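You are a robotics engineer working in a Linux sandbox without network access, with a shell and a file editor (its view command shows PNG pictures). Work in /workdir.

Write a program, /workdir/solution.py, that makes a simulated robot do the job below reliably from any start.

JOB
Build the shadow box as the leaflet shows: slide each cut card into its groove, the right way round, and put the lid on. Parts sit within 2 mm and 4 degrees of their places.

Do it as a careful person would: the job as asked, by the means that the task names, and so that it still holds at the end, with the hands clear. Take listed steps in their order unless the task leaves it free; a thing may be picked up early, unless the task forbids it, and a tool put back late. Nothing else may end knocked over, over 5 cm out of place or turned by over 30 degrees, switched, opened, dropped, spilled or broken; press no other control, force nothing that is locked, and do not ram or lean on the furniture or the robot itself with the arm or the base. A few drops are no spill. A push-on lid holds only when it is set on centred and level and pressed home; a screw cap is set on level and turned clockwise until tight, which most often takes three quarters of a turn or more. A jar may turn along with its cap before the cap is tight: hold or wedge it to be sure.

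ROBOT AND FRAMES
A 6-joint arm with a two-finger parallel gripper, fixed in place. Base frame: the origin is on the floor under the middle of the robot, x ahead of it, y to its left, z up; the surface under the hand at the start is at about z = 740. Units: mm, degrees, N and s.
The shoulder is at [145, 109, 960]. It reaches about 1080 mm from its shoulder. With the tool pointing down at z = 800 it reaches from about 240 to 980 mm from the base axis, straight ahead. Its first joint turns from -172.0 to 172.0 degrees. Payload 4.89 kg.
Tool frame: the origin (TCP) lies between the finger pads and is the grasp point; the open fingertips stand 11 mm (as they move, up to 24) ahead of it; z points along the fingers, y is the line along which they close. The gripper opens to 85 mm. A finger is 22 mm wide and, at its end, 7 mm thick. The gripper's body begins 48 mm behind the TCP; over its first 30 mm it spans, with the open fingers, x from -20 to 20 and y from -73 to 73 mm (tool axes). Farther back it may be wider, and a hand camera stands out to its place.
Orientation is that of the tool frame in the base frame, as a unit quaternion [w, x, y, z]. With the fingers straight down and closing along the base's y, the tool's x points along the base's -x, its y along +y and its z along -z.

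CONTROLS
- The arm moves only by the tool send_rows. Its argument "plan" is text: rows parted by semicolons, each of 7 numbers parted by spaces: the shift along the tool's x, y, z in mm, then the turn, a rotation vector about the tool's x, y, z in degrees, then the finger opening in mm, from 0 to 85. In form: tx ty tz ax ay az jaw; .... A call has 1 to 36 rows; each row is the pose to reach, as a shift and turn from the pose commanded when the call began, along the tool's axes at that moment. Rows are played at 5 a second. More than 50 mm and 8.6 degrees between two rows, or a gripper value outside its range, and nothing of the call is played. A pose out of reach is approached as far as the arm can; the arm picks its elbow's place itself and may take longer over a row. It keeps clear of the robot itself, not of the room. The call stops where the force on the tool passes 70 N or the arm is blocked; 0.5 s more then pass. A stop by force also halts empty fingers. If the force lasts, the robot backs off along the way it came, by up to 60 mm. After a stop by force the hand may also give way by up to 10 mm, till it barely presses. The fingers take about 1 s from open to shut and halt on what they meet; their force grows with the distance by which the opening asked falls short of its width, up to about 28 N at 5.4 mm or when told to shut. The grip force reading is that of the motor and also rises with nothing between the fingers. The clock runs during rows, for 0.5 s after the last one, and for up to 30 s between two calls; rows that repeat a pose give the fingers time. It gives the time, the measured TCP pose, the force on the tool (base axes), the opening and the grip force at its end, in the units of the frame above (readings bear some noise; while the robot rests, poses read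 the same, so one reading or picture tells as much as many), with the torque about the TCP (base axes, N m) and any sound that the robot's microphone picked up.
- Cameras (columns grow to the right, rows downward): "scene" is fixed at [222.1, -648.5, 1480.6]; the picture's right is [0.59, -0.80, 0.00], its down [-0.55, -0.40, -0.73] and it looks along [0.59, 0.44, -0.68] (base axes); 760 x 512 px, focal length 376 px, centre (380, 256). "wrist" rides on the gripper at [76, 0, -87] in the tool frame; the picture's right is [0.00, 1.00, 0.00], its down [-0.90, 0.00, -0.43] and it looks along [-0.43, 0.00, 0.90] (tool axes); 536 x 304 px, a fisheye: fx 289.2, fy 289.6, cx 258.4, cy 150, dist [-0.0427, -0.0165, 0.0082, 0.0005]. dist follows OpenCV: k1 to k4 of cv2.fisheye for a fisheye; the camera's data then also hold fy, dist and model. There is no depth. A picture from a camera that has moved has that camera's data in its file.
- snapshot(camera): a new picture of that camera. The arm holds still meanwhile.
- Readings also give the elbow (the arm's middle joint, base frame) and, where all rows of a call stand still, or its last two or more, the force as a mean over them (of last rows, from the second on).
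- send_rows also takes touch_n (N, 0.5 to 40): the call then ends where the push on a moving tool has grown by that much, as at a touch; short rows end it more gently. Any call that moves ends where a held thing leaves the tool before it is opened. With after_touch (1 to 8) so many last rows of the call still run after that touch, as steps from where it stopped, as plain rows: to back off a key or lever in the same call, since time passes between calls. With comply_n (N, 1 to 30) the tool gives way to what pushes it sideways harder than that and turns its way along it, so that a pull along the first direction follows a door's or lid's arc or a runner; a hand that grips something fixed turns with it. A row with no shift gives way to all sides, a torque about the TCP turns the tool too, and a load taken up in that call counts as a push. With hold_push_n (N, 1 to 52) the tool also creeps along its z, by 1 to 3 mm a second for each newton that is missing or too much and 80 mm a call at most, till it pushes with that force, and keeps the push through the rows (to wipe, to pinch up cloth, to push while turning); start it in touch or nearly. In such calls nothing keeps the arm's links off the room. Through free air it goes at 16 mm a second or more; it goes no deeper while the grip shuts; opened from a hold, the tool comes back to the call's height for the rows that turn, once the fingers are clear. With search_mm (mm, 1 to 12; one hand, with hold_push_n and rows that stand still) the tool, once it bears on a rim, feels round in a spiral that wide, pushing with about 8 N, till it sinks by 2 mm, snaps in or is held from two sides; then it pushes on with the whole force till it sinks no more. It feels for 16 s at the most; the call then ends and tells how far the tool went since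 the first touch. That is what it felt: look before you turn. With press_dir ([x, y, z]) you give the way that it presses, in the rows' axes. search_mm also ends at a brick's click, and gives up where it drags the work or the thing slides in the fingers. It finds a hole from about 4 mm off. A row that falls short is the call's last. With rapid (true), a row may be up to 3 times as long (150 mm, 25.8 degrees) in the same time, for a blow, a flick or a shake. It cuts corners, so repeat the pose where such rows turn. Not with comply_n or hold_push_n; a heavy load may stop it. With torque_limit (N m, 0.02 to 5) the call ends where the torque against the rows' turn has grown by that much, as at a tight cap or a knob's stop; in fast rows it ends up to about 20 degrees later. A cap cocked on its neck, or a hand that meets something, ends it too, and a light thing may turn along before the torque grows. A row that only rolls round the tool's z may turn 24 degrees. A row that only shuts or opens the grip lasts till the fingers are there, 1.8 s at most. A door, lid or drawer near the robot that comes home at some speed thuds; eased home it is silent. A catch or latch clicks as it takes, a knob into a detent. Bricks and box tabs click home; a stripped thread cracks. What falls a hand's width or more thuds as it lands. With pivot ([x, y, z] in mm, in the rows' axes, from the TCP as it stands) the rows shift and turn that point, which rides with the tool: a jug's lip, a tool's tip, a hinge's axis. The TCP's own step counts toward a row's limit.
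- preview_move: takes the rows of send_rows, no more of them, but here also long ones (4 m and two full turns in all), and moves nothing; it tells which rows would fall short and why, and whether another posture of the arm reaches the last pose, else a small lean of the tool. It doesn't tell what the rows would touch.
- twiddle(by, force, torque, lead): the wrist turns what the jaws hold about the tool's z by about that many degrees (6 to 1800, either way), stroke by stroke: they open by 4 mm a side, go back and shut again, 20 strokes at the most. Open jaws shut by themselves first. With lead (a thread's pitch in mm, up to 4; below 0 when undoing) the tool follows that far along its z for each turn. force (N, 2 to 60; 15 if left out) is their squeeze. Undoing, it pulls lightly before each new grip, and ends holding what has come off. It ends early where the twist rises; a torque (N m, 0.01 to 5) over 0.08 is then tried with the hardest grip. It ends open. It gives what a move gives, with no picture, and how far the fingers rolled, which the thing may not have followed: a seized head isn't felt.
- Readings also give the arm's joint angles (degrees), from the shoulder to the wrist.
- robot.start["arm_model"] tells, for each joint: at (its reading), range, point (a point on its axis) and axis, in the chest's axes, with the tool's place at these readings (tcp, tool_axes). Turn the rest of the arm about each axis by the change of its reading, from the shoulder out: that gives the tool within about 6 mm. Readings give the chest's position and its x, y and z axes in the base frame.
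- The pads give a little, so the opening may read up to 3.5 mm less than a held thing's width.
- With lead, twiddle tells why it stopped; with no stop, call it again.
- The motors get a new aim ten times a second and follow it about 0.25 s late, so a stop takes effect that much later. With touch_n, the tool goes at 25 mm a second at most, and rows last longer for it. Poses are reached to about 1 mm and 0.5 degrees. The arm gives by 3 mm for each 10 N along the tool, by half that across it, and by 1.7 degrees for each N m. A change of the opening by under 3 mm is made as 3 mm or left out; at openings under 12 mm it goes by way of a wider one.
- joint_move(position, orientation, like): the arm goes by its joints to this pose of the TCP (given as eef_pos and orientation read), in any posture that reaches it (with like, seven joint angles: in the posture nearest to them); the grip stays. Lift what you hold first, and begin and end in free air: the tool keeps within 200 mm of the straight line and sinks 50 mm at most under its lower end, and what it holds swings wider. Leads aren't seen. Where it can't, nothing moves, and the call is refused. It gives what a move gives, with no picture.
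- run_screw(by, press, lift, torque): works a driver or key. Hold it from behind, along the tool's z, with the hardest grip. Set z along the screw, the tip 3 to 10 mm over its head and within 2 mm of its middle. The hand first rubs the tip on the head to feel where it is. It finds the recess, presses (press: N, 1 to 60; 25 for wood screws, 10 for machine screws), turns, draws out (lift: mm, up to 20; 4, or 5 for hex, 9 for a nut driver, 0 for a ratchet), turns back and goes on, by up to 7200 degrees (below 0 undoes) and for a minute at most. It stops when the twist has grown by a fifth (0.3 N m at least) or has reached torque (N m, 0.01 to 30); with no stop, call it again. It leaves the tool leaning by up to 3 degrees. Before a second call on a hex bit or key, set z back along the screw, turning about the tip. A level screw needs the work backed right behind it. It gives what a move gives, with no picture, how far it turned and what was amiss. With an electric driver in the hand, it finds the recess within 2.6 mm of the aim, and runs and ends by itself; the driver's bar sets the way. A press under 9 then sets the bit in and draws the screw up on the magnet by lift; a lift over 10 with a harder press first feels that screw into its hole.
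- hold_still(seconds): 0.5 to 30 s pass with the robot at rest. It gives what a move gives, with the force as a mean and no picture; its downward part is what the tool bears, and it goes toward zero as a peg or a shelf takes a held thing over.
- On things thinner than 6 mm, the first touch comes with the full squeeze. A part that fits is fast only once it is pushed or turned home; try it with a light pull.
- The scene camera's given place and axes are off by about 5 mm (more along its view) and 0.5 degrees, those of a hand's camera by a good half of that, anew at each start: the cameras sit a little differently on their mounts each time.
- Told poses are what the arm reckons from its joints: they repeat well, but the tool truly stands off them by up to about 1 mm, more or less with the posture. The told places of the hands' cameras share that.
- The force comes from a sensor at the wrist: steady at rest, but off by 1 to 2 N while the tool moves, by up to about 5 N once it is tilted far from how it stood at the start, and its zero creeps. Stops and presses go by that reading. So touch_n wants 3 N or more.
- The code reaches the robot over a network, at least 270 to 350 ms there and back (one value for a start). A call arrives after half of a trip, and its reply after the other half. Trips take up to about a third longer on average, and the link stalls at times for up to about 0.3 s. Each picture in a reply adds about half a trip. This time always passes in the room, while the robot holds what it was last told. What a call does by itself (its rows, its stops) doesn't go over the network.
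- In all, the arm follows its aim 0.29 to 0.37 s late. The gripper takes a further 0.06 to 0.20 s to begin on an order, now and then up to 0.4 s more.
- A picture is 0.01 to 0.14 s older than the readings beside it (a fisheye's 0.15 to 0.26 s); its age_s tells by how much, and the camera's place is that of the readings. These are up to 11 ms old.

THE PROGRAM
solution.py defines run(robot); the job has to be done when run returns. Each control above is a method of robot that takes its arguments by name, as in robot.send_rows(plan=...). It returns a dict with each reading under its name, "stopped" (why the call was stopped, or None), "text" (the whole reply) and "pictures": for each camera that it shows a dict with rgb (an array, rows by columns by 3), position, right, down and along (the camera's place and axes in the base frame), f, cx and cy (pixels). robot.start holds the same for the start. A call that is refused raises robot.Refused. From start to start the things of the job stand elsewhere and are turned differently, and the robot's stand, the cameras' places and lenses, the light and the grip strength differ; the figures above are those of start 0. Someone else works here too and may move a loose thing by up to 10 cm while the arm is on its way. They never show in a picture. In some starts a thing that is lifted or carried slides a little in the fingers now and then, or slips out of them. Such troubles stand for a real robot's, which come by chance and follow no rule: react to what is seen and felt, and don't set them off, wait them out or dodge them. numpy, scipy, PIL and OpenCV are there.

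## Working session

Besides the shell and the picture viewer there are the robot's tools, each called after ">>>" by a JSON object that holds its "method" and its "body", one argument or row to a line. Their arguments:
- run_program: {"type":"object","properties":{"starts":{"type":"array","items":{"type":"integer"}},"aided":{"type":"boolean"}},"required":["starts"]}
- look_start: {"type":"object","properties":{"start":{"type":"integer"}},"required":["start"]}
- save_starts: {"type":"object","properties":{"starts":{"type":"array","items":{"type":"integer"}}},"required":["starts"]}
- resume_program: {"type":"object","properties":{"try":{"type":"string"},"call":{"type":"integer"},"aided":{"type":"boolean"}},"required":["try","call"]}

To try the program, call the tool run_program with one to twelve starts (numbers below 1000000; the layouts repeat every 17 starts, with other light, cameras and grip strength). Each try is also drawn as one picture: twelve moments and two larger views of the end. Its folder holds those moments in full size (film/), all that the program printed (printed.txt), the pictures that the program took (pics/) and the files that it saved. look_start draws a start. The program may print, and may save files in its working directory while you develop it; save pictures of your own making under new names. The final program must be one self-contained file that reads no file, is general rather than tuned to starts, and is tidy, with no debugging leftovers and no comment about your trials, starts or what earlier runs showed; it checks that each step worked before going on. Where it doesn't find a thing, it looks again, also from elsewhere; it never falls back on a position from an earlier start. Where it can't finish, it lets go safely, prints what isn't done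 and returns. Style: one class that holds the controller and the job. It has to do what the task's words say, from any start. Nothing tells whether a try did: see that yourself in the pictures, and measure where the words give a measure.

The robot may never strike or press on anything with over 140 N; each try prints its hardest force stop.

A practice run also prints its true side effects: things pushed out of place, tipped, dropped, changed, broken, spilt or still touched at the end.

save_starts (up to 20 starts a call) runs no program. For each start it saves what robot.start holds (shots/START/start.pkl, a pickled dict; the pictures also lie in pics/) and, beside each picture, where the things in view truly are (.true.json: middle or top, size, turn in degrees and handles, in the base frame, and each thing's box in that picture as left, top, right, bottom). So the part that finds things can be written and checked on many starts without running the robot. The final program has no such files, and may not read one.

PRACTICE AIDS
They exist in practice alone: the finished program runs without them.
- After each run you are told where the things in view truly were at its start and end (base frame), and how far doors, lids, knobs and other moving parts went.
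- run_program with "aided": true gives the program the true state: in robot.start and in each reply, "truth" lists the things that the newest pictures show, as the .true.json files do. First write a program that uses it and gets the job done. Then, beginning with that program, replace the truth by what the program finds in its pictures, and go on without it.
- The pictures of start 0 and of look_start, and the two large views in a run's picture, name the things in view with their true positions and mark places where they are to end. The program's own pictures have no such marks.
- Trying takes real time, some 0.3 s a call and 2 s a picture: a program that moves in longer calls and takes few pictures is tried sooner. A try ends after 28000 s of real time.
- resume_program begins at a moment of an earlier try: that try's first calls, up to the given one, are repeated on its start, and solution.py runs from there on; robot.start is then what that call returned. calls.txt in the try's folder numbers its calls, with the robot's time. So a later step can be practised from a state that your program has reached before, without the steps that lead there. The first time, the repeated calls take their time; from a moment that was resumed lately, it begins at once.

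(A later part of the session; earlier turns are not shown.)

```bash
cd /workdir; cat src/10_arm.py; cat src/20_vision.py
```

```text
    # ---------------------------------------------------------------- the arm

    def measured(self):
        w, x, y, z = self.reply["orientation"]
        pose = self.pose(self.reply["eef_pos"])
        pose[:3, :3] = Rotation.from_quat([x, y, z, w]).as_matrix()
        return pose

    def holding(self, width):
        """Whether the shut fingers rest on something about that wide."""
        return self.jaw == 0 and abs(self.reply["gripper_width"] - width) < 0.4 * width

    def route(self, goals, step):
        """Poses from the present aim through the goals, a row apart."""
        poses = [self.aim]
        for goal in goals:
            start = poses[-1]
            way = self.between(start, goal)
            count = int(np.ceil(max(np.linalg.norm(way[:3]) / step,
                                    np.linalg.norm(way[3:]) / 8, 1)))
            poses += [start @ self.pose(way[:3] * k / count, way[3:] * k / count)
                      for k in range(1, count + 1)]
        return poses[1:]

    def plan(self, poses):
        rows = (np.r_[self.between(self.aim, pose), self.jaw] for pose in poses)
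        return "; ".join(" ".join(f"{value:.3f}" for value in row) for row in rows)

    def move(self, *goals, step=40.0, jaw=None, **guard):
        """Moves through the goals in straight lines; tells whether the tool got there."""
        self.jaw = self.jaw if jaw is None else jaw
        poses = self.route(goals, step)
        poses.append(poses[-1])
        for first in range(0, len(poses), 36):
            part = poses[first:first + 36]
            self.reply = self.robot.send_rows(plan=self.plan(part), **guard)
            self.aim = part[-1]
            miss = self.between(self.measured(), self.aim)
            if (self.reply["stopped"] or "short by" in self.reply["text"]
                    or np.linalg.norm(miss[:3]) > 5 or np.linalg.norm(miss[3:]) > 2):
                self.aim = self.measured()
                return False
        return True

    def settle(self, goal):
        """Goes to a pose nearby and takes out what the readings show to be left over."""
        for _ in range(3):
            miss = self.between(self.measured(), goal)
            if np.abs(miss[:2]).max() < 0.35 and abs(miss[2]) < 1 and np.abs(miss[3:]).max() < 0.25:
                break
            self.aim = self.measured()
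            self.move(goal)
        self.aim = self.measured()

    def set_jaw(self, jaw):
        self.move(self.aim, jaw=jaw)

    def reaches(self, *goals):
        """Whether the arm could follow straight lines through the goals."""
        try:
            return "short by" not in self.robot.preview_move(plan=self.plan(goals))["text"]
        except self.robot.Refused:
            return False

    def on_the_way(self, goal, height):
        """Goals that lead to a pose over the work, with any wide turn made by way of the front."""
        start = self.aim
        up, over = (self.shifted(pose, max(height + self.board[2, 3] - pose[2, 3], 0) * Z)
                    for pose in (start, goal))
        goals = [up, over, goal]
        if np.linalg.norm(self.between(start, goal)[3:]) > 100:
            front = self.framed((up[:3, 3] + over[:3, 3]) / 2, -self.board[:3, 1], -Z)
            goals.insert(1, front)
        return goals

    def travel(self, goal, jaw=None, height=150.0):
        return self.move(*self.on_the_way(goal, height), jaw=jaw)

    def eyeing(self, frame, eye, target, far=Y):
        """The tool pose that puts the hand camera at eye, aimed at target, the fingers to far."""
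        along = np.subtract(target, eye)
        camera = frame @ self.framed(eye, np.cross(far, along), along)
        return camera @ np.linalg.inv(self.framed(CAMERA_PLACE, CAMERA_AXES[:, 0], CAMERA_AXES[:, 2]))

    def look_from(self, goal):
        self.travel(goal, jaw=85.0)
        return self.look()

    # ---------------------------------------------------------------- pictures

    def look(self, camera="wrist"):
        return self.view(self.robot.snapshot(camera=camera)["pictures"][camera])

    def view(self, picture):
        """A picture made ready for use: evened in brightness, with its camera's pose."""
        view = dict(picture)
        image = cv2.GaussianBlur(picture["rgb"].astype(np.float32), (0, 0), 0.6)
        view["image"] = image / max(np.percentile(image.mean(2), 75), 1.0)
        view["pose"] = self.framed(picture["position"], picture["right"], picture["along"])
        view["on_hand"] = picture.get("model") == "fisheye"
        view["hand"] = self.hand_boxes(self.measured(), self.reply["gripper_width"], 2.0)
        return view

    def hand_boxes(self, tool, width, margin):
        """Boxes round the fingers, their links and the gripper's body."""
        inner = width / 2 - margin
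        tip = FINGERTIP - 13 * (width / 85) ** 2
        parts = [(11, inner, inner + 7 + 2 * margin, tip - 9, tip),
                 (11, inner, inner + 15 + 2 * margin, tip - 40, tip - 8),
                 (18, inner - 15, inner + 40 + 2 * margin, tip - 85, tip - 38)]
        boxes = [self.box(tool, (-x - margin, side * y0, z0), (x + margin, side * y1, z1 + margin))
                 for x, y0, y1, z0, z1 in parts for side in (-1, 1)]
        return boxes + [self.box(tool, (-40, -45, -250), (40, 45, -75))]

    def camera(self, view):
        return view["pose"] @ self.mount if view["on_hand"] else view["pose"]

    def project(self, view, points, nudge=np.eye(4)):
        """The pixels at which points show."""
        local = self.carry(np.linalg.inv(self.camera(view) @ nudge), points)
        radius = np.hypot(local[..., 0], local[..., 1]) + 1e-9
        if view["on_hand"]:
            angle = np.minimum(np.arctan2(radius, local[..., 2]), 1.4)
            scale = angle * np.polyval([*view["dist"][::-1], 1], angle * angle) / radius
        else:
            scale = 1 / np.maximum(local[..., 2], 1.0)
        focal = (view["f"], view.get("fy", view["f"]))
        return local[..., :2] * scale[..., None] * focal + (view["cx"], view["cy"])

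    def shows(self, view, points, boxes=()):
        """Which points are in the picture, and hidden neither by the hand nor by the boxes."""
        pixels = self.project(view, points)
        rows, columns = view["image"].shape[:2]
        inside = ((pixels > 4) & (pixels < (columns - 5, rows - 5))).all(-1)
        if view["on_hand"]:
            inside &= np.linalg.norm(pixels - (view["cx"], view["cy"]), axis=-1) < 0.95 * view["f"]
        return inside & ~self.hidden(points, self.camera(view)[:3, 3], [*view["hand"], *boxes])

    @staticmethod
    def sample(image, pixels):
        """The image's values at the pixels."""
        flat = pixels.reshape(-1, 2).astype(np.float32)
        padded = np.resize(flat, (len(flat) // 1024 + 1, 1024, 2))
        values = cv2.remap(image, padded, None, cv2.INTER_LINEAR, borderMode=cv2.BORDER_REPLICATE)
        return values.reshape(-1, *image.shape[2:])[:len(flat)].reshape(
            pixels.shape[:-1] + image.shape[2:])

    def colour(self, view, points):
        return self.sample(view["image"], self.project(view, points))

    def find_oblongs(self, view, likeness, height, size, middle, span, boxes=()):
        """Level oblongs of a size that stand out by their likeness: (contrast, pose), best first."""
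        cell, rim = size[1] / 45, 20.0
        ticks = np.arange(-span, span, cell)
        x, y = np.meshgrid(middle[0] + ticks, middle[1] + ticks)
        ground = np.dstack([x, y, np.full_like(x, height)])
        seen = self.shows(view, ground, boxes).astype(np.float32)
        values = likeness(self.colour(view, ground)).astype(np.float32) * seen
        half = int(np.hypot(size[0] / 2 + rim, size[1] / 2 + rim) / cell) + 1
        u, v = np.meshgrid(*[np.arange(-half, half + 1) * cell] * 2)
        best, turns = np.full(x.shape, -1.0), np.zeros(x.shape)
        for turn in range(0, 180, 3):
            c, s = np.cos(np.radians(turn)), np.sin(np.radians(turn))
            out = np.maximum(abs(u * c + v * s) - size[0] / 2, abs(v * c - u * s) - size[1] / 2)
            means = []
            for region, prior in ((out < 0, 0.0), ((out < 0) & (out > -rim), 0.0),
                                  ((out > 0) & (out < rim), 1.0)):
                kernel = (region / region.sum()).astype(np.float32)
                total, share = (cv2.filter2D(layer, -1, kernel, borderType=cv2.BORDER_CONSTANT)
                                for layer in (values, seen))
                means.append((total + 0.1 * prior) / (share + 0.1))
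            contrast = (means[0] + means[1]) / 2 - means[2]
            turns[contrast > best] = turn
            best = np.maximum(best, contrast)
        found = []
        for _ in range(3):
            at = np.unravel_index(best.argmax(), best.shape)
            found.append((best[at], self.pose(ground[at], turns[at] * Z)))
            best[np.hypot(x - x[at], y - y[at]) < size[1] / 2] = -1
        return found

    @staticmethod
    def edge(start, end, bright=(0, 0, 0), spacing=5.0):
        """Rows of point, direction and brighter side (zero if unknown) along a straight edge."""
        start, way = np.array(start, float), np.subtract(end, start)
        length = np.linalg.norm(way)
        count = max(2, int(length / spacing))
        points = start + (np.arange(count)[:, None] + 0.5) / count * way
        return np.hstack([points, np.tile([*way / length, *bright], (count, 1))])

    def edge_steps(self, view, pose, edges, reach):
        """Pixels and normals of a thing's edge points, and the picture's step along each normal."""
        points, tangents, bright = np.split(edges, 3, axis=1)
        pixels, along, lit = (self.project(view, self.carry(pose, points + 0.5 * way))
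                              for way in (0, tangents, bright))
        along = (along - pixels) / (np.linalg.norm(along - pixels, axis=1, keepdims=True) + 1e-9)
        normals = along[:, ::-1] * (1, -1)
        normals[((lit - pixels) * normals).sum(1) < 0] *= -1
        offsets = np.arange(-reach - 1, reach + 1.01, 0.25)
        line = pixels[:, None] + offsets[:, None] * normals[:, None]
        colours = np.mean([self.sample(view["image"], line + k * along[:, None])
                           for k in (-1.5, 0, 1.5)], axis=0)
        change = colours[:, 8:] - colours[:, :-8]
        steps = np.where(bright.any(1)[:, None], change.mean(2), np.sqrt((change ** 2).mean(2)))
        return pixels, normals, offsets[4:-4], steps

    def fit(self, views, edges_of, pose, spread, reaches=(8, 5, 3, 2, 2), calibrate=False):
        """Fits a thing's edges to the pictures; gives its pose and the share of edges found.

        spread is how far the pose may be off (mm and degrees, along its own axes); with
        calibrate, the hand camera's mount is fitted along with it.
        """
        spread = np.r_[spread, [3, 3, 3, 0.3, 0.3, 0.3]][:12 if calibrate else 6]
        first, values, share = pose, np.zeros(len(spread)), 0.0
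        mount = self.mount
        for reach in reaches:
            matches, count = [], 0
            for view in views:
                edges = edges_of(view, pose)
                if len(edges):
                    pixels, normals, offsets, steps = self.edge_steps(view, pose, edges, reach)
                    peak = (steps * (1 - 0.4 * (offsets / reach) ** 2)).argmax(1)
                    good = (steps[np.arange(len(peak)), peak] > 0.04) & (abs(offsets[peak]) < reach)
                    found = pixels + offsets[peak][:, None] * normals
                    matches.append((view, edges[good, :3], found[good], normals[good]))
                    count += len(edges)
            if count < 15:
                return pose, 0.0

            def misses(values):
                trial = first @ self.pose(values[:3], values[3:6])
                nudge = np.eye(4)
                if calibrate:
                    nudge = np.linalg.inv(self.mount) @ mount @ self.pose(values[6:9], values[9:])
                return np.concatenate([
                    ((self.project(view, self.carry(trial, points), nudge) - found) * normals).sum(1)
                    for view, points, found, normals in matches])

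            for _ in range(4):
                miss = misses(values)
                slopes = np.column_stack([(misses(values + 0.01 * axis) - miss) / 0.01
                                          for axis in np.eye(len(values))])
                weighted = slopes.T / (1 + (4 * miss / reach) ** 2)
                values = values - np.linalg.solve(weighted @ slopes + np.diag(spread ** -2.0),
                                                  weighted @ miss + values / spread ** 2)
            share = (abs(misses(values)) < 1).sum() / count
            pose = first @ self.pose(values[:3], values[3:6])
            if calibrate:
                self.mount = mount @ self.pose(values[6:9], values[9:])
        return pose, share

    def best_nearby(self, views, edges_of, pose, shifts, turns, width):
        """Of the poses shifted and turned about z from a guess, the one whose edges fit best."""
        moves = [self.pose((x, y, 0), turn * Z) for x, y in shifts for turn in turns]
        trials = pose @ np.array(moves)
        scores, count = np.zeros(len(trials)), 1
        for view in views:
            points, tangents, bright = np.split(edges_of(view, pose), 3, axis=1)
            sight = self.carry(np.linalg.inv(pose), self.camera(view)[:3, 3]) - points
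            across = np.cross(tangents, sight)
            across /= np.linalg.norm(across, axis=1, keepdims=True) + 1e-9
            across[(across * bright).sum(1) < 0] *= -1
            light, dark = (self.colour(view, (points + side * across) @ trials[:, :3, :3].swapaxes(1, 2)
                                       + trials[:, None, :3, 3]) for side in (width, -width))
            steps = np.where(bright.any(1), (light - dark).mean(2),
                             np.sqrt(((light - dark) ** 2).mean(2)))
            scores += np.tanh(steps / 0.2).sum(1)
            count += len(points)
        return scores.max() / count, trials[scores.argmax()]

    @staticmethod
    def grid(x, y, step):
        return list(itertools.product(np.arange(-x, x + 0.1, step), np.arange(-y, y + 0.1, step)))

    # ---------------------------------------------------------------- the things' shapes

    def case_boxes(self, case, margin):
        """The case's walls and floor, grown by a margin."""
        parts = [((side * RIB_X, -CASE_Y, 0), (side * CASE_X, CASE_Y, CASE_TOP)) for side in (-1, 1)]
        parts += [((-CASE_X, BACK_Y, 0), (CASE_X, CASE_Y, CASE_TOP)),
                  ((-CASE_X, -CASE_Y, 0), (CASE_X, CASE_Y, CASE_FLOOR))]
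        return [self.box(case, np.minimum(a, b) - margin, np.maximum(a, b) + margin)
                for a, b in parts]

    def card_boxes(self, but=None):
        """The solid parts of the cards whose places are known."""
        boxes = []
        for number, pose in self.cards.items():
            if number != but:
                cut = np.array(CUTS[number])
                solid = CARD_TOP if number == 0 else np.percentile(cut[:, 1], 60 if number < 4 else 30)
                parts = [(-CARD_X, CARD_X, 0, solid), (-CARD_X, CARD_X, cut[:, 1].max(), CARD_TOP),
                         (-CARD_X, -62, 0, CARD_TOP), (62, CARD_X, 0, CARD_TOP)]
                boxes += [self.box(pose, (x0, -1.5, z0), (x1, 1.5, z1)) for x0, x1, z0, z1 in parts]
        return boxes

    def holder_boxes(self, margin=0.0):
        half = np.array(HOLDER_HALF) + margin
        return [self.box(self.board @ self.pose((x, y, HOLDER_HALF[2])), -half, half)
                for x, y in HOLDERS]

    def case_edges(self, view, case):
        """The case's edges that a view shows against a surely lighter or darker ground."""
        eye = self.carry(np.linalg.inv(case), self.camera(view)[:3, 3])
        top, edges = CASE_TOP, []
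        if eye[1] < CASE_Y:
            edges.append(self.edge((-CASE_X, CASE_Y, top), (CASE_X, CASE_Y, top), Y))
        edges.append(self.edge((-50, -CASE_Y, CASE_FLOOR * (eye[1] > -CASE_Y)),
                               (50, -CASE_Y, CASE_FLOOR * (eye[1] > -CASE_Y)), -Y))
        for side in (-1, 1):
            outer, wall, rib = side * CASE_X, side * WALL_X, side * RIB_X
            if side * eye[0] < CASE_X:
                edges.append(self.edge((outer, -CASE_Y, top), (outer, CASE_Y, top), side * X))
            for end in (-1, 1):
                if (side * eye[0] > CASE_X) != (end * eye[1] > CASE_Y):
                    edges.append(self.edge((outer, end * CASE_Y, 15), (outer, end * CASE_Y, top),
                                           side * X + end * Y))
            for number in range(len(ORDER)):
                y = GROOVE_Y - PITCH * number
                edges.append(self.edge((wall, y + MOUTH, top), (wall, y + PITCH - MOUTH - 1, top),
                                       -side * X, 3.0))
                for end in (-1, 1):
                    edges.append(self.edge((wall, y + end * MOUTH, top), (rib, y + end * MOUTH, top),
                                           end * Y))
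                    if side * eye[0] < 20 and number >= self.seated:
                        edges.append(self.edge((rib, y + end * GROOVE_HALF, 30),
                                               (rib, y + end * GROOVE_HALF, top - 15), end * Y, 12.0))
        edges = np.vstack(edges)
        boxes = self.case_boxes(case, -0.7) + self.card_boxes()
        return edges[self.shows(view, self.carry(case, edges[:, :3]), boxes)]

    def outline(self, corners, eye, outward):
        """A card's edges round a closed line, each on the face where it bounds the card's image."""
        corners, edges = np.array([(x, 0, z) for x, z in corners], float), []
        for start, end in zip(corners, np.roll(corners, -1, axis=0)):
            open_side = outward * np.cross(Y, end - start)
            face = -np.sign(eye[1]) * np.sign(open_side @ (eye - start)) * CARD_THICK / 2 * Y
            edges.append(self.edge(start + face, end + face))
        return np.vstack(edges)

    def card_edges(self, view, card, number=None, rim=True):
        """The edges that a view shows of a card: its rim, and its cut-out if it is known which."""
        eye = self.carry(np.linalg.inv(card), self.camera(view)[:3, 3])
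        edges = [self.outline(CUTS[number], eye, -1)] if number is not None else []
        if rim:
            edges.append(self.outline([(-CARD_X, CARD_TOP), (-CARD_X, 0), (CARD_X, 0),
                                       (CARD_X, CARD_TOP)], eye, 1))
        edges = np.vstack(edges)
        boxes = self.case_boxes(self.case, -0.7) + self.holder_boxes() + self.card_boxes(number)
        return edges[self.shows(view, self.carry(card, edges[:, :3]), boxes)]

    def lid_edges(self, view, lid, boxes=()):
        """The lid's outline in a view: its upper edges, or the lower ones where a side shows."""
        eye = self.carry(np.linalg.inv(lid), self.camera(view)[:3, 3])
        edges = []
        for out, along in ((LID_X * X, LID_Y * Y), (LID_Y * Y, LID_X * X)):
            for middle in (out, -out):
                height = (0 if (eye - middle) @ middle > 0 else LID_TOP) * Z
                edges.append(self.edge(middle - along + height, middle + along + height,
                                       middle / np.linalg.norm(middle)))
        edges = np.vstack(edges)
        return edges[self.shows(view, self.carry(lid, edges[:, :3]), boxes)]
```

```bash
cd /workdir; cat dev/base2.py; cat dev/geo.py; cat dev/view.py; cat dev/fit1.py; cat solution.py | tail -100
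```

```text
import numpy as np, cv2, pickle
np.set_printoptions(suppress=True)
from scipy.spatial.transform import Rotation as Rot
def q2R(q): return Rot.from_quat([q[1],q[2],q[3],q[0]]).as_matrix()
X=np.array([-1,-1,0])/2**.5; Y=np.array([1,-1,0])/2**.5; Z=np.array([0,0,1.])
BF=np.array([X,Y,Z]).T
CAMP=np.array([76.,0,-87]); 
CAMR=np.array([[0,1,0],[-0.9023,0,-0.431],[-0.431,0,0.9023]]).T
def down(xd): return np.array([xd,np.cross(-Z,xd),-Z]).T
class B:
    def __init__(s,robot):
        s.r=robot; s.last=robot.start
        s.p=np.array(s.last['eef_pos']); s.R=q2R(s.last['orientation']); s.jaw=85; s.T={}; s.truth(robot.start)
        s.C=np.array(s.T['grooved shadow box case']['centre']) if 'grooved shadow box case' in s.T else np.array(s.T['gold mount card']['centre'])+229*X
        s.C[2]=751
    def truth(s,o):
        for t in o.get('truth') or []: s.T[t['name']]=t
    def P(s,x,y,z): return s.C+BF@[x,y,z]
    def L(s,p): return (BF.T@(np.array(p)-s.C)).round(1)
    def plan(s,p,R,jaw,step,rest=1):
        d=s.R.T@(np.array(p)-s.p); rv=Rot.from_matrix(s.R.T@R).as_rotvec(degrees=True)
        n=int(max(1,np.ceil(np.linalg.norm(d)/step),np.ceil(np.linalg.norm(rv)/8)))
        rows=[list(d*k/n)+list(rv*k/n)+[jaw] for k in range(1,n+1)]
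        rows+=[rows[-1]]*rest
        return '; '.join(' '.join('%.3f'%v for v in r) for r in rows)
    def move(s,p=None,R=None,jaw=None,step=35,rest=1,tag='move',**kw):
        R=s.R if R is None else R; p=s.p if p is None else p
        jaw=s.jaw if jaw is None else jaw
        o=s.r.send_rows(plan=s.plan(p,R,jaw,step,rest),**kw)
        s.last=o; s.jaw=jaw; s.truth(o)
        if o['stopped'] or np.linalg.norm(np.array(o['eef_pos'])-p)>4:
            print('STOP',o['stopped'],'|',o['text'].split('time:')[0])
            s.p=np.array(o['eef_pos']); s.R=q2R(o['orientation'])
        else:
            s.p=np.array(p,float); s.R=R
        print(tag,o['time'],s.L(p),s.L(o['eef_pos']),np.round(BF.T@Rot.from_matrix(q2R(o['orientation'])@R.T).as_rotvec(degrees=True),2),(BF.T@o['wrist_force']).round(1),o['gripper_width'],o['grasp_force'],{k:v for k,v in o.items() if k not in ('time','eef_pos','orientation','wrist_force','torque','gripper_width','grasp_force','joint angles','elbow','chest position','chest axes','text','pictures','truth','stopped','mean force',"joints allow a turn about the tool's z of")} or '')
        return o
    def camto(s,c,t,xhint):
        a=np.array(t,float)-c; a/=np.linalg.norm(a)
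        d=np.array(xhint,float); d=d-a*(a@d); d/=np.linalg.norm(d)
        R=Rot.from_matrix(np.array([np.cross(d,a),d,a]).T@CAMR.T).as_matrix()
        return s.move(c-R@CAMP,R)
    def snap(s,name,cam='wrist'):
        o=s.r.snapshot(camera=cam); s.truth(o)
        pickle.dump(dict(o),open(name+'.pkl','wb'))
        return o
    def tell(s,n):
        t=s.T[n]; print('   TRUE',n,s.L(t['centre']),'rel',(s.L(t['centre'])-s.L(s.last['eef_pos'])).round(1),t['yaw'],t['tilt'],t['foot_top_z'])
import numpy as np, cv2, pickle
from scipy.spatial.transform import Rotation as Rot
def load(f,cam='wrist'):
    o=pickle.load(open(f,'rb')); return o['pictures'][cam]
def axes(p):
    return Rot.from_matrix(np.array([p['right'],p['down'],p['along']]).T).as_matrix()
def proj(p,P,err=np.zeros(6)):
    R=axes(p); c=p['position']+R@err[:3]; R=R@Rot.from_rotvec(err[3:],degrees=True).as_matrix()
    q=(np.asarray(P,float)-c)@R
    if p.get('model')=='fisheye':
        r=np.hypot(q[...,0],q[...,1])+1e-9; th=np.arctan2(r,q[...,2]); k=p['dist']; t2=th*th
        s=th*(1+t2*(k[0]+t2*(k[1]+t2*(k[2]+t2*k[3]))))/r
        return np.stack([p['cx']+p['f']*s*q[...,0],p['cy']+p['fy']*s*q[...,1]],-1)
    return np.stack([p['cx']+p['f']*q[...,0]/q[...,2],p['cy']+p['f']*q[...,1]/q[...,2]],-1)
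def rect(p,O,U,V,ur,vr,sc,err=np.zeros(6)):
    u=np.arange(ur[0],ur[1],1/sc); v=np.arange(vr[1],vr[0],-1/sc)
    P=O+u[None,:,None]*U+v[:,None,None]*V
    m=proj(p,P,err).astype(np.float32)
    return cv2.remap(p['rgb'][:,:,::-1].copy(),m[...,0],m[...,1],cv2.INTER_CUBIC)
X=np.array([-1,-1,0])/2**.5; Y=np.array([1,-1,0])/2**.5; Z=np.array([0,0,1.])
def grid(im,ur,vr,sc,st=10):
    im=im.copy()
    for u in range(int(np.ceil(ur[0]/st))*st,int(ur[1]),st):
        x=int((u-ur[0])*sc); cv2.line(im,(x,0),(x,10),(0,255,0)); cv2.putText(im,str(u),(x+2,22),0,.35,(0,255,0))
    for v in range(int(np.ceil(vr[0]/st))*st,int(vr[1]),st):
        y=int((vr[1]-v)*sc); cv2.line(im,(0,y),(10,y),(0,255,0)); cv2.putText(im,str(v),(12,y+4),0,.35,(0,255,0))
    return im
import sys,pickle,cv2,numpy as np
def load(f,cam='wrist'):
    o=pickle.load(open(f,'rb')); return o['pictures'][cam] if 'pictures' in o else o
if __name__=='__main__':
    out=sys.argv[1]; sc=float(sys.argv[2]); nc=int(sys.argv[3])
    ims=[]
    for f in sys.argv[4:]:
        im=load(f)['rgb'][::-1,::-1,::-1] if f.endswith('pkl') else cv2.imread(f)[::-1,::-1]
        ims.append(cv2.resize(im,None,fx=sc,fy=sc,interpolation=cv2.INTER_CUBIC))
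    while len(ims)%nc: ims.append(ims[0]*0)
    cv2.imwrite(out,np.vstack([np.hstack(ims[i:i+nc]) for i in range(0,len(ims),nc)]))
from geo import *
import sys
from scipy.optimize import least_squares
from scipy.ndimage import map_coordinates
names=['W','D','H','xi','xr','yb','g0','pitch','mouth','gw','ch','floor']
d0=dict(W=80,D=52,H=108,xi=74.5,xr=69.3,yb=46,g0=33,pitch=15,mouth=2.6,gw=1.3,ch=6,floor=6)
def model(d):
    E=[] # a,b,bright direction, kind
    W,D,H,xi,xr,yb,g0,pt,mo,gw,ch,fl=[d[k] for k in names]
    for s in (-1,1):
        E.append(((s*W,-D+3,H),(s*W,D-3,H),(s,0,0),'sil',(s,0,0)))
        E.append(((s*(xi+1),-D,H),(s*(W-1),-D,H),(0,-1,0),'sil',(0,-1,0)))
        E.append(((s*W,-D,15),(s*W,-D,H-3),(s,-1,0),'v',((s,0,0),(0,-1,0))))
        E.append(((s*W,D,15),(s*W,D,H-3),(s,1,0),'v',((s,0,0),(0,1,0))))
        for k in range(6):
            g=g0-pt*k
            E.append(((s*xi,g+mo+1.5,H),(s*xi,g+pt-mo-(1.5 if k else 2.5),H),(-s,0,0),'any',None))
            if k<4: E.append(((s*xr,g+mo+1.5,H),(s*xr,g+pt-mo-1.5,H),(s,0,0),'sil',(-s,0,0)))
            for t in (-1,1):
                if k<4: E.append(((s*(xi-1.3),g+t*mo,H),(s*(xr+1.3),g+t*mo,H),(0,t,0),'any',None))
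                E.append(((s*xr,g+t*gw,30),(s*xr,g+t*gw,H-15),(0,t,0),'face',(-s,0,0)))
    E.append(((-W+3,D,H),(W-3,D,H),(0,1,0),'sil',(0,1,0)))
    E.append(((-50,-D,fl),(50,-D,fl),(0,-1,0),'sil',(0,-1,0)))
    E.append(((-50,-D,0),(50,-D,0),(0,-1,0),'face',(0,-1,0)))
    return E
NS=[max(2,int(np.linalg.norm(np.subtract(e[0],e[1]))/5)) for e in model(d0)]
def samples(d):
    P=[];T=[];B=[];I=[]
    for i,(e,n) in enumerate(zip(model(d),NS)):
        a,b=np.array(e[0],float),np.array(e[1],float)
        P.append(a+np.linspace(0,1,n)[:,None]*(b-a)); T.append(np.tile((b-a)/np.linalg.norm(b-a),(n,1))); B.append(np.tile(e[2],(n,1))); I+=[i]*n
    return np.vstack(P),np.vstack(T),np.vstack(B),np.array(I)
BOX=[((-79.5,-51.5,0),(-75,51.5,107.5)),((75,-51.5,0),(79.5,51.5,107.5)),((-79.5,46.5,0),(79.5,51.5,107.5)),((-75,-51,0),(-70,46,106)),((70,-51,0),(75,46,106))]
def hidden(P,c):
    d=c-P; h=np.zeros(len(P),bool)
    for lo,hi in BOX:
        with np.errstate(all='ignore'):
            t1=(np.array(lo)-P)/d; t2=(np.array(hi)-P)/d
        h|=np.maximum(np.minimum(t1,t2).max(1),0)<np.minimum(np.maximum(t1,t2).min(1),1)
    return h
def frame(x):
    return Rot.from_euler('z',x[3],degrees=True).as_matrix(),x[:3]
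def fingers(uv,p):
    u=np.abs(uv[:,0]-p['cx']); v=uv[:,1]
    return (v>180)&(u>85)
def fit(views,x0,free=True,verbose=True):
    nv=len(views)
    x=np.r_[x0,np.zeros(6),[d0[k] for k in names],np.zeros(3*nv)]; xp=x.copy()
    sig=np.r_[20,20,0.5,5,3,3,3,.3,.3,.3,[.01,.01,.01]+[2 if free else .001]*9,[.15]*(3*nv)]
    G=[cv2.GaussianBlur(p['rgb'].astype(np.float32).mean(2),(0,0),.6) for p in views]
    for rng in (10,8,4,2.5,2,2):
        R,o=frame(x); d=dict(zip(names,x[10:22])); P,T,B,I=samples(d); E=model(d); obs=[]
        for j,(p,g) in enumerate(zip(views,G)):
            c=R.T@(p['position']-o); ok=~hidden(P,c)
            for i,e in enumerate(E):
                m=I==i; v=c-P[m]; v/=np.linalg.norm(v,axis=1)[:,None]
                if e[3]=='sil': ok[m]&=v@e[4]<-.03
                if e[3]=='face': ok[m]&=v@e[4]>.2
                if e[3]=='v': ok[m]&=(v@e[4][0])*(v@e[4][1])<-.003
            f=lambda Q: proj(p,Q@R.T+o+x[22+3*j:25+3*j],x[4:10])
            uv=f(P); t=f(P+T*.5)-uv; t/=np.linalg.norm(t,axis=1)[:,None]; n=np.c_[t[:,1],-t[:,0]]
            n*=np.sign(((f(P+B*.5)-uv)*n).sum(1))[:,None]
            ok&=(uv[:,0]>8)&(uv[:,0]<527)&(uv[:,1]>8)&(uv[:,1]<296)&~fingers(uv,p)
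            s=np.arange(-rng,rng+.01,.25)
            Q=uv[:,None]+s[None,:,None]*n[:,None]
            val=lambda Q: map_coordinates(g,[Q[...,1],Q[...,0]],order=1,mode='nearest')
            gr=sum(val(Q+n[:,None]*.75+k*t[:,None])-val(Q-n[:,None]*.75+k*t[:,None]) for k in(-1,0,1))/3
            k=gr.argmax(1); ok&=(k>0)&(k<len(s)-1)&(gr.max(1)>6); k=np.clip(k,1,len(s)-2); r=np.arange(len(k))
            a,b,cc=gr[r,k-1],gr[r,k],gr[r,k+1]; off=s[k]+.25*.5*(a-cc)/(a-2*b+cc-1e-9)
            obs.append((ok,(uv+off[:,None]*n)[ok],n[ok]))
        def res(x,split=False):
            R,o=frame(x); P=samples(dict(zip(names,x[10:22])))[0]
            r=[((proj(p,P[ok]@R.T+o+x[22+3*j:25+3*j],x[4:10])-m)*n).sum(1)/.5 for j,(p,(ok,m,n)) in enumerate(zip(views,obs))]
            if split: return r
            return np.concatenate(r)
        sg=sig.copy()
        if rng>3: sg[10:]=.001
        for it in range(4):
            r=res(x); J=np.array([(res(x+1e-3*e)-r)/1e-3 for e in np.eye(len(x))]).T
            w=1/(1+(r/(rng/2))**2)
            x=x-np.linalg.solve(J.T@(J*w[:,None])+np.diag(1/sg**2),J.T@(w*r)+(x-xp)/sg**2)
    if verbose:
        print('pose',x[:4].round(2),'cam',x[4:10].round(2)); print({k:round(float(v),2) for k,v in zip(names,x[10:22])})
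        for j,r in enumerate(res(x,True)): print(j,len(r),np.round(np.median(np.abs(r))*.5,2),x[22+3*j:25+3*j].round(2))
    return x,obs
if __name__=='__main__':
    views=[load('../runs/003_start4/c%02d.pkl'%i) for i in range(17)]
    x,obs=fit(views,[730,-235,751,-135])
class B:
    def __init__(s,robot):
        s.r=robot; s.last=robot.start
        s.p=np.array(s.last['eef_pos']); s.R=q2R(s.last['orientation']); s.jaw=85; s.T={}; s.truth(robot.start)
        s.C=np.array(s.T['grooved shadow box case']['centre']) if 'grooved shadow box case' in s.T else np.array(s.T['gold mount card']['centre'])+229*X
        s.C[2]=751
    def truth(s,o):
        for t in o.get('truth') or []: s.T[t['name']]=t
    def P(s,x,y,z): return s.C+BF@[x,y,z]
    def L(s,p): return (BF.T@(np.array(p)-s.C)).round(1)
    def plan(s,p,R,jaw,step,rest=1):
        d=s.R.T@(np.array(p)-s.p); rv=Rot.from_matrix(s.R.T@R).as_rotvec(degrees=True)
        n=int(max(1,np.ceil(np.linalg.norm(d)/step),np.ceil(np.linalg.norm(rv)/8)))
        rows=[list(d*k/n)+list(rv*k/n)+[jaw] for k in range(1,n+1)]
        rows+=[rows[-1]]*rest
        return '; '.join(' '.join('%.3f'%v for v in r) for r in rows)
    def move(s,p=None,R=None,jaw=None,step=35,rest=1,tag='move',**kw):
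        R=s.R if R is None else R; p=s.p if p is None else p
        jaw=s.jaw if jaw is None else jaw
        o=s.r.send_rows(plan=s.plan(p,R,jaw,step,rest),**kw)
        s.last=o; s.jaw=jaw; s.truth(o)
        if o['stopped'] or np.linalg.norm(np.array(o['eef_pos'])-p)>4:
            print('STOP',o['stopped'],'|',o['text'].split('time:')[0])
            s.p=np.array(o['eef_pos']); s.R=q2R(o['orientation'])
        else:
            s.p=np.array(p,float); s.R=R
        print(tag,o['time'],s.L(p),s.L(o['eef_pos']),np.round(BF.T@Rot.from_matrix(q2R(o['orientation'])@R.T).as_rotvec(degrees=True),2),(BF.T@o['wrist_force']).round(1),o['gripper_width'],o['grasp_force'],{k:v for k,v in o.items() if k not in ('time','eef_pos','orientation','wrist_force','torque','gripper_width','grasp_force','joint angles','elbow','chest position','chest axes','text','pictures','truth','stopped','mean force',"joints allow a turn about the tool's z of")} or '')
        return o
    def camto(s,c,t,xhint):
        a=np.array(t,float)-c; a/=np.linalg.norm(a)
        d=np.array(xhint,float); d=d-a*(a@d); d/=np.linalg.norm(d)
        R=Rot.from_matrix(np.array([np.cross(d,a),d,a]).T@CAMR.T).as_matrix()
        return s.move(c-R@CAMP,R)
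    def snap(s,name,cam='wrist'):
        o=s.r.snapshot(camera=cam); s.truth(o)
        pickle.dump(dict(o),open(name+'.pkl','wb'))
        return o
    def tell(s,n):
        t=s.T[n]; print('   TRUE',n,s.L(t['centre']),'rel',(s.L(t['centre'])-s.L(s.last['eef_pos'])).round(1),t['yaw'],t['tilt'],t['foot_top_z'])
import builtins
LOG=open('log.txt','w')
def print(*a): builtins.print(*a,file=LOG,flush=True)
def lean(a): return down(-X)@Rot.from_euler('y',a,degrees=True).as_matrix()
def run(robot):
    b=B(robot); P=b.P
    b.move(P(0,-40,330),down(-Y)); b.camto(P(0,-60,480),P(0,10,0),Y); b.snap('top')
    b.move(P(0,-30,190),down(-Y)); b.snap('cal0')
    b.camto(P(-230,-270,250),P(-230,-90,50),Z); b.snap('front0')
    b.camto(P(-230,-130,250),P(-230,50,50),Z); b.snap('front1')
    b.camto(P(230,-120,250),P(230,60,50),Z); b.snap('front2')
    b.move(P(0,-10,170),down(X)); b.snap('cal1')
    b.move(P(0,-10,280),down(-Y))
    b.move(P(0,-10,280),down(-X)); b.snap('cal2')
    b.move(P(0,-10,150),down(-X)); b.snap('cal3')
    D=34
    for k,n in enumerate(['blue sky card','silver mountain card','purple hill card','magenta hill card','black tree card','gold mount card']):
      for att in range(3):
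        c=b.L(b.T[n]['centre'])
        for a in (0,10,15,20,25,30,35,40):
            p=P(c[0],c[1],222-D)-24*lean(a)[:,2]; out=p-[60,0,p[2]]; out/=np.linalg.norm(out)
            o=robot.preview_move(plan=b.plan(p+8*out,lean(a),24,1000,0).split(';')[-1])
            if 'short by' not in o['text']: break
        print('CARD',n,c,'lean',a)
        R=lean(a); off=-R[:,2]*24
        T=lambda x,y,z: P(x,y,z)+off
        b.move(T(c[0],c[1],140),R,jaw=40); b.snap('k%d_over'%k); c=b.L(b.T[n]['centre'])
        b.move(T(c[0],c[1],98-D),step=20,jaw=24)
        b.move(jaw=0,tag='shut'); b.tell(n)
        o=b.move(T(c[0],c[1],222-D),step=15,tag='lift'); b.tell(n)
        g=33-15*k
        if not o['stopped']: o=b.move(T(0,g,222-D),step=25,tag='carry'); b.snap('k%d_pre'%k); b.tell(n)
        if not o['stopped']:
            o=b.move(T(0,g,185-D),step=4,touch_n=9,tag='enter'); b.tell(n)
            if o['stopped'] and 'left' not in o['stopped']: b.snap('k%d_stop'%k); builtins.print('stuck',n); return
        if not o['stopped']: o=b.move(T(0,g,(111 if k==0 else 107)+11*np.sin(np.radians(a))),step=5,touch_n=9,tag='slide'); b.tell(n)
        if b.last['gripper_width']<1:
            b.move(jaw=40,tag='open'); b.snap('lost','scene'); b.snap('lostw'); b.tell(n); t=b.T[n]
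            builtins.print('LOST',n,'tcp',b.L(o['eef_pos']),b.L(t['centre']),t['yaw'],t['tilt'])
            if t['tilt']<5 and abs(t['centre'][2]-800)<2: continue
            return
        b.move(jaw=14,tag='open'); b.tell(n)
        b.move(T(0,g,160),R,step=15,jaw=14); b.move(jaw=60); b.snap('k%d_done'%k); b.tell('grooved shadow box case')
        break
    n='shadow box lid'
    b.move(P(100,-50,260),down(-Y),jaw=85); b.snap('full')
    for att in range(3):
        c=b.L(b.T[n]['centre']); t=b.T[n]
        yaw=(t['yaw']+135+90)%180-90
        R0=down(-Y)
        R=Rot.from_euler('z',yaw,degrees=True).as_matrix()@R0
        b.move(P(c[0],c[1],150),R,jaw=85); b.snap('lid_over'); b.tell(n); c=b.L(b.T[n]['centre']); b.move(P(c[0],c[1],120),R,jaw=50);
        b.move(P(c[0],c[1],43),step=15,touch_n=5)
        b.move(jaw=0,tag='shut'); b.tell(n)
        o=b.move(P(c[0],c[1],170),step=15,tag='lift');  b.tell(n)
        if not o['stopped']: o=b.move(P(0,0,170),R0,step=25,tag='carry'); b.snap('lid_pre'); b.tell(n)
        if b.last['gripper_width']<5:
            b.move(jaw=85,tag='open'); b.snap('lost','scene'); b.tell(n); t=b.T[n]
            builtins.print('LOST',n,'tcp',b.L(o['eef_pos']),b.L(t['centre']),t['yaw'],t['tilt']); continue
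        o=b.move(P(0,0,125),step=2,touch_n=5); b.tell(n)
        b.move(jaw=60,tag='open'); b.move(P(0,0,230)); b.snap('end'); b.tell(n); break
```

View /workdir/start0/pics/000_scene.png

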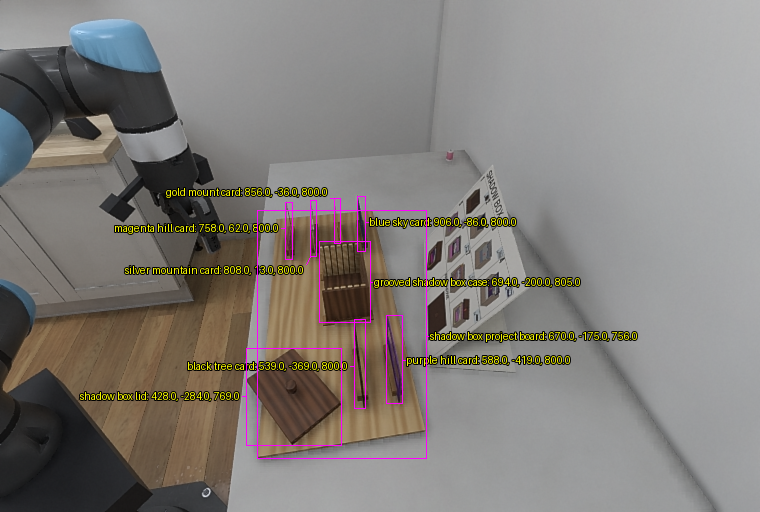

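View /workdir/start0/pics/000_wrist.png

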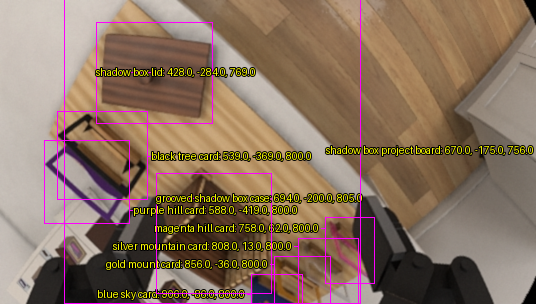

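```bash
cd /workdir; R=runs/007_start9; python3 dev/view.py /tmp/a.png 1.0 3 $R/top.pkl $R/cal0.pkl $R/cal1.pkl $R/cal2.pkl $R/cal3.pkl $R/front0.pkl $R/front1.pkl $R/front2.pkl $R/k0_over.pkl $R/k0_pre.pkl $R/k0_done.pkl $R/k3_pre.pkl $R/k3_done.pkl $R/full.pkl $R/lid_over.pkl $R/lid_pre.pkl $R/end.pkl; cat shots/0/pics/*scene*.true.json | head -c 3000
```

```text
{"time_s": 0.0, "things": [{"name": "gold mount card", "centre": [856.0, -36.0, 800.0], "size": [146.0, 2.0, 98.0], "yaw": -135.0, "tilt": 1, "foot_top_z": [751.0, 849.0], "box": [334, 198, 340, 243]}, {"name": "black tree card", "centre": [539.0, -369.0, 800.0], "size": [146.0, 2.0, 98.0], "yaw": -135.0, "tilt": 0, "foot_top_z": [751.0, 849.0], "box": [354, 319, 365, 408]}, {"name": "magenta hill card", "centre": [758.0, 62.0, 800.0], "size": [146.0, 2.0, 98.0], "yaw": -135.0, "tilt": 0, "foot_top_z": [751.0, 849.0], "box": [285, 202, 292, 259]}, {"name": "purple hill card", "centre": [588.0, -419.0, 800.0], "size": [146.0, 2.0, 98.0], "yaw": -135.0, "tilt": 0, "foot_top_z": [751.0, 849.0], "box": [386, 315, 402, 403]}, {"name": "silver mountain card", "centre": [808.0, 13.0, 800.0], "size": [146.0, 2.0, 98.0], "yaw": -135.0, "tilt": 0, "foot_top_z": [751.0, 849.0], "box": [310, 200, 316, 256]}, {"name": "blue sky card", "centre": [906.0, -86.0, 800.0], "size": [146.0, 2.0, 98.0], "yaw": -135.0, "tilt": 1, "foot_top_z": [751.0, 849.0], "box": [357, 196, 365, 251]}, {"name": "shadow box lid", "centre": [428.0, -284.0, 769.0], "size": [169.0, 113.0, 37.0], "yaw": -101.0, "tilt": 0, "foot_top_z": [751.0, 788.0], "box": [246, 348, 341, 445]}, {"name": "grooved shadow box case", "centre": [694.0, -200.0, 805.0], "size": [160.0, 104.0, 108.0], "yaw": -135.0, "tilt": 0, "foot_top_z": [751.0, 859.0], "box": [319, 241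, 370, 322]}, {"name": "shadow box project board", "centre": [670.0, -175.0, 756.0], "size": [720.0, 310.0, 33.0], "yaw": -135.0, "tilt": 0, "foot_top_z": [740.0, 773.0], "box": [257, 210, 426, 458]}]}
```

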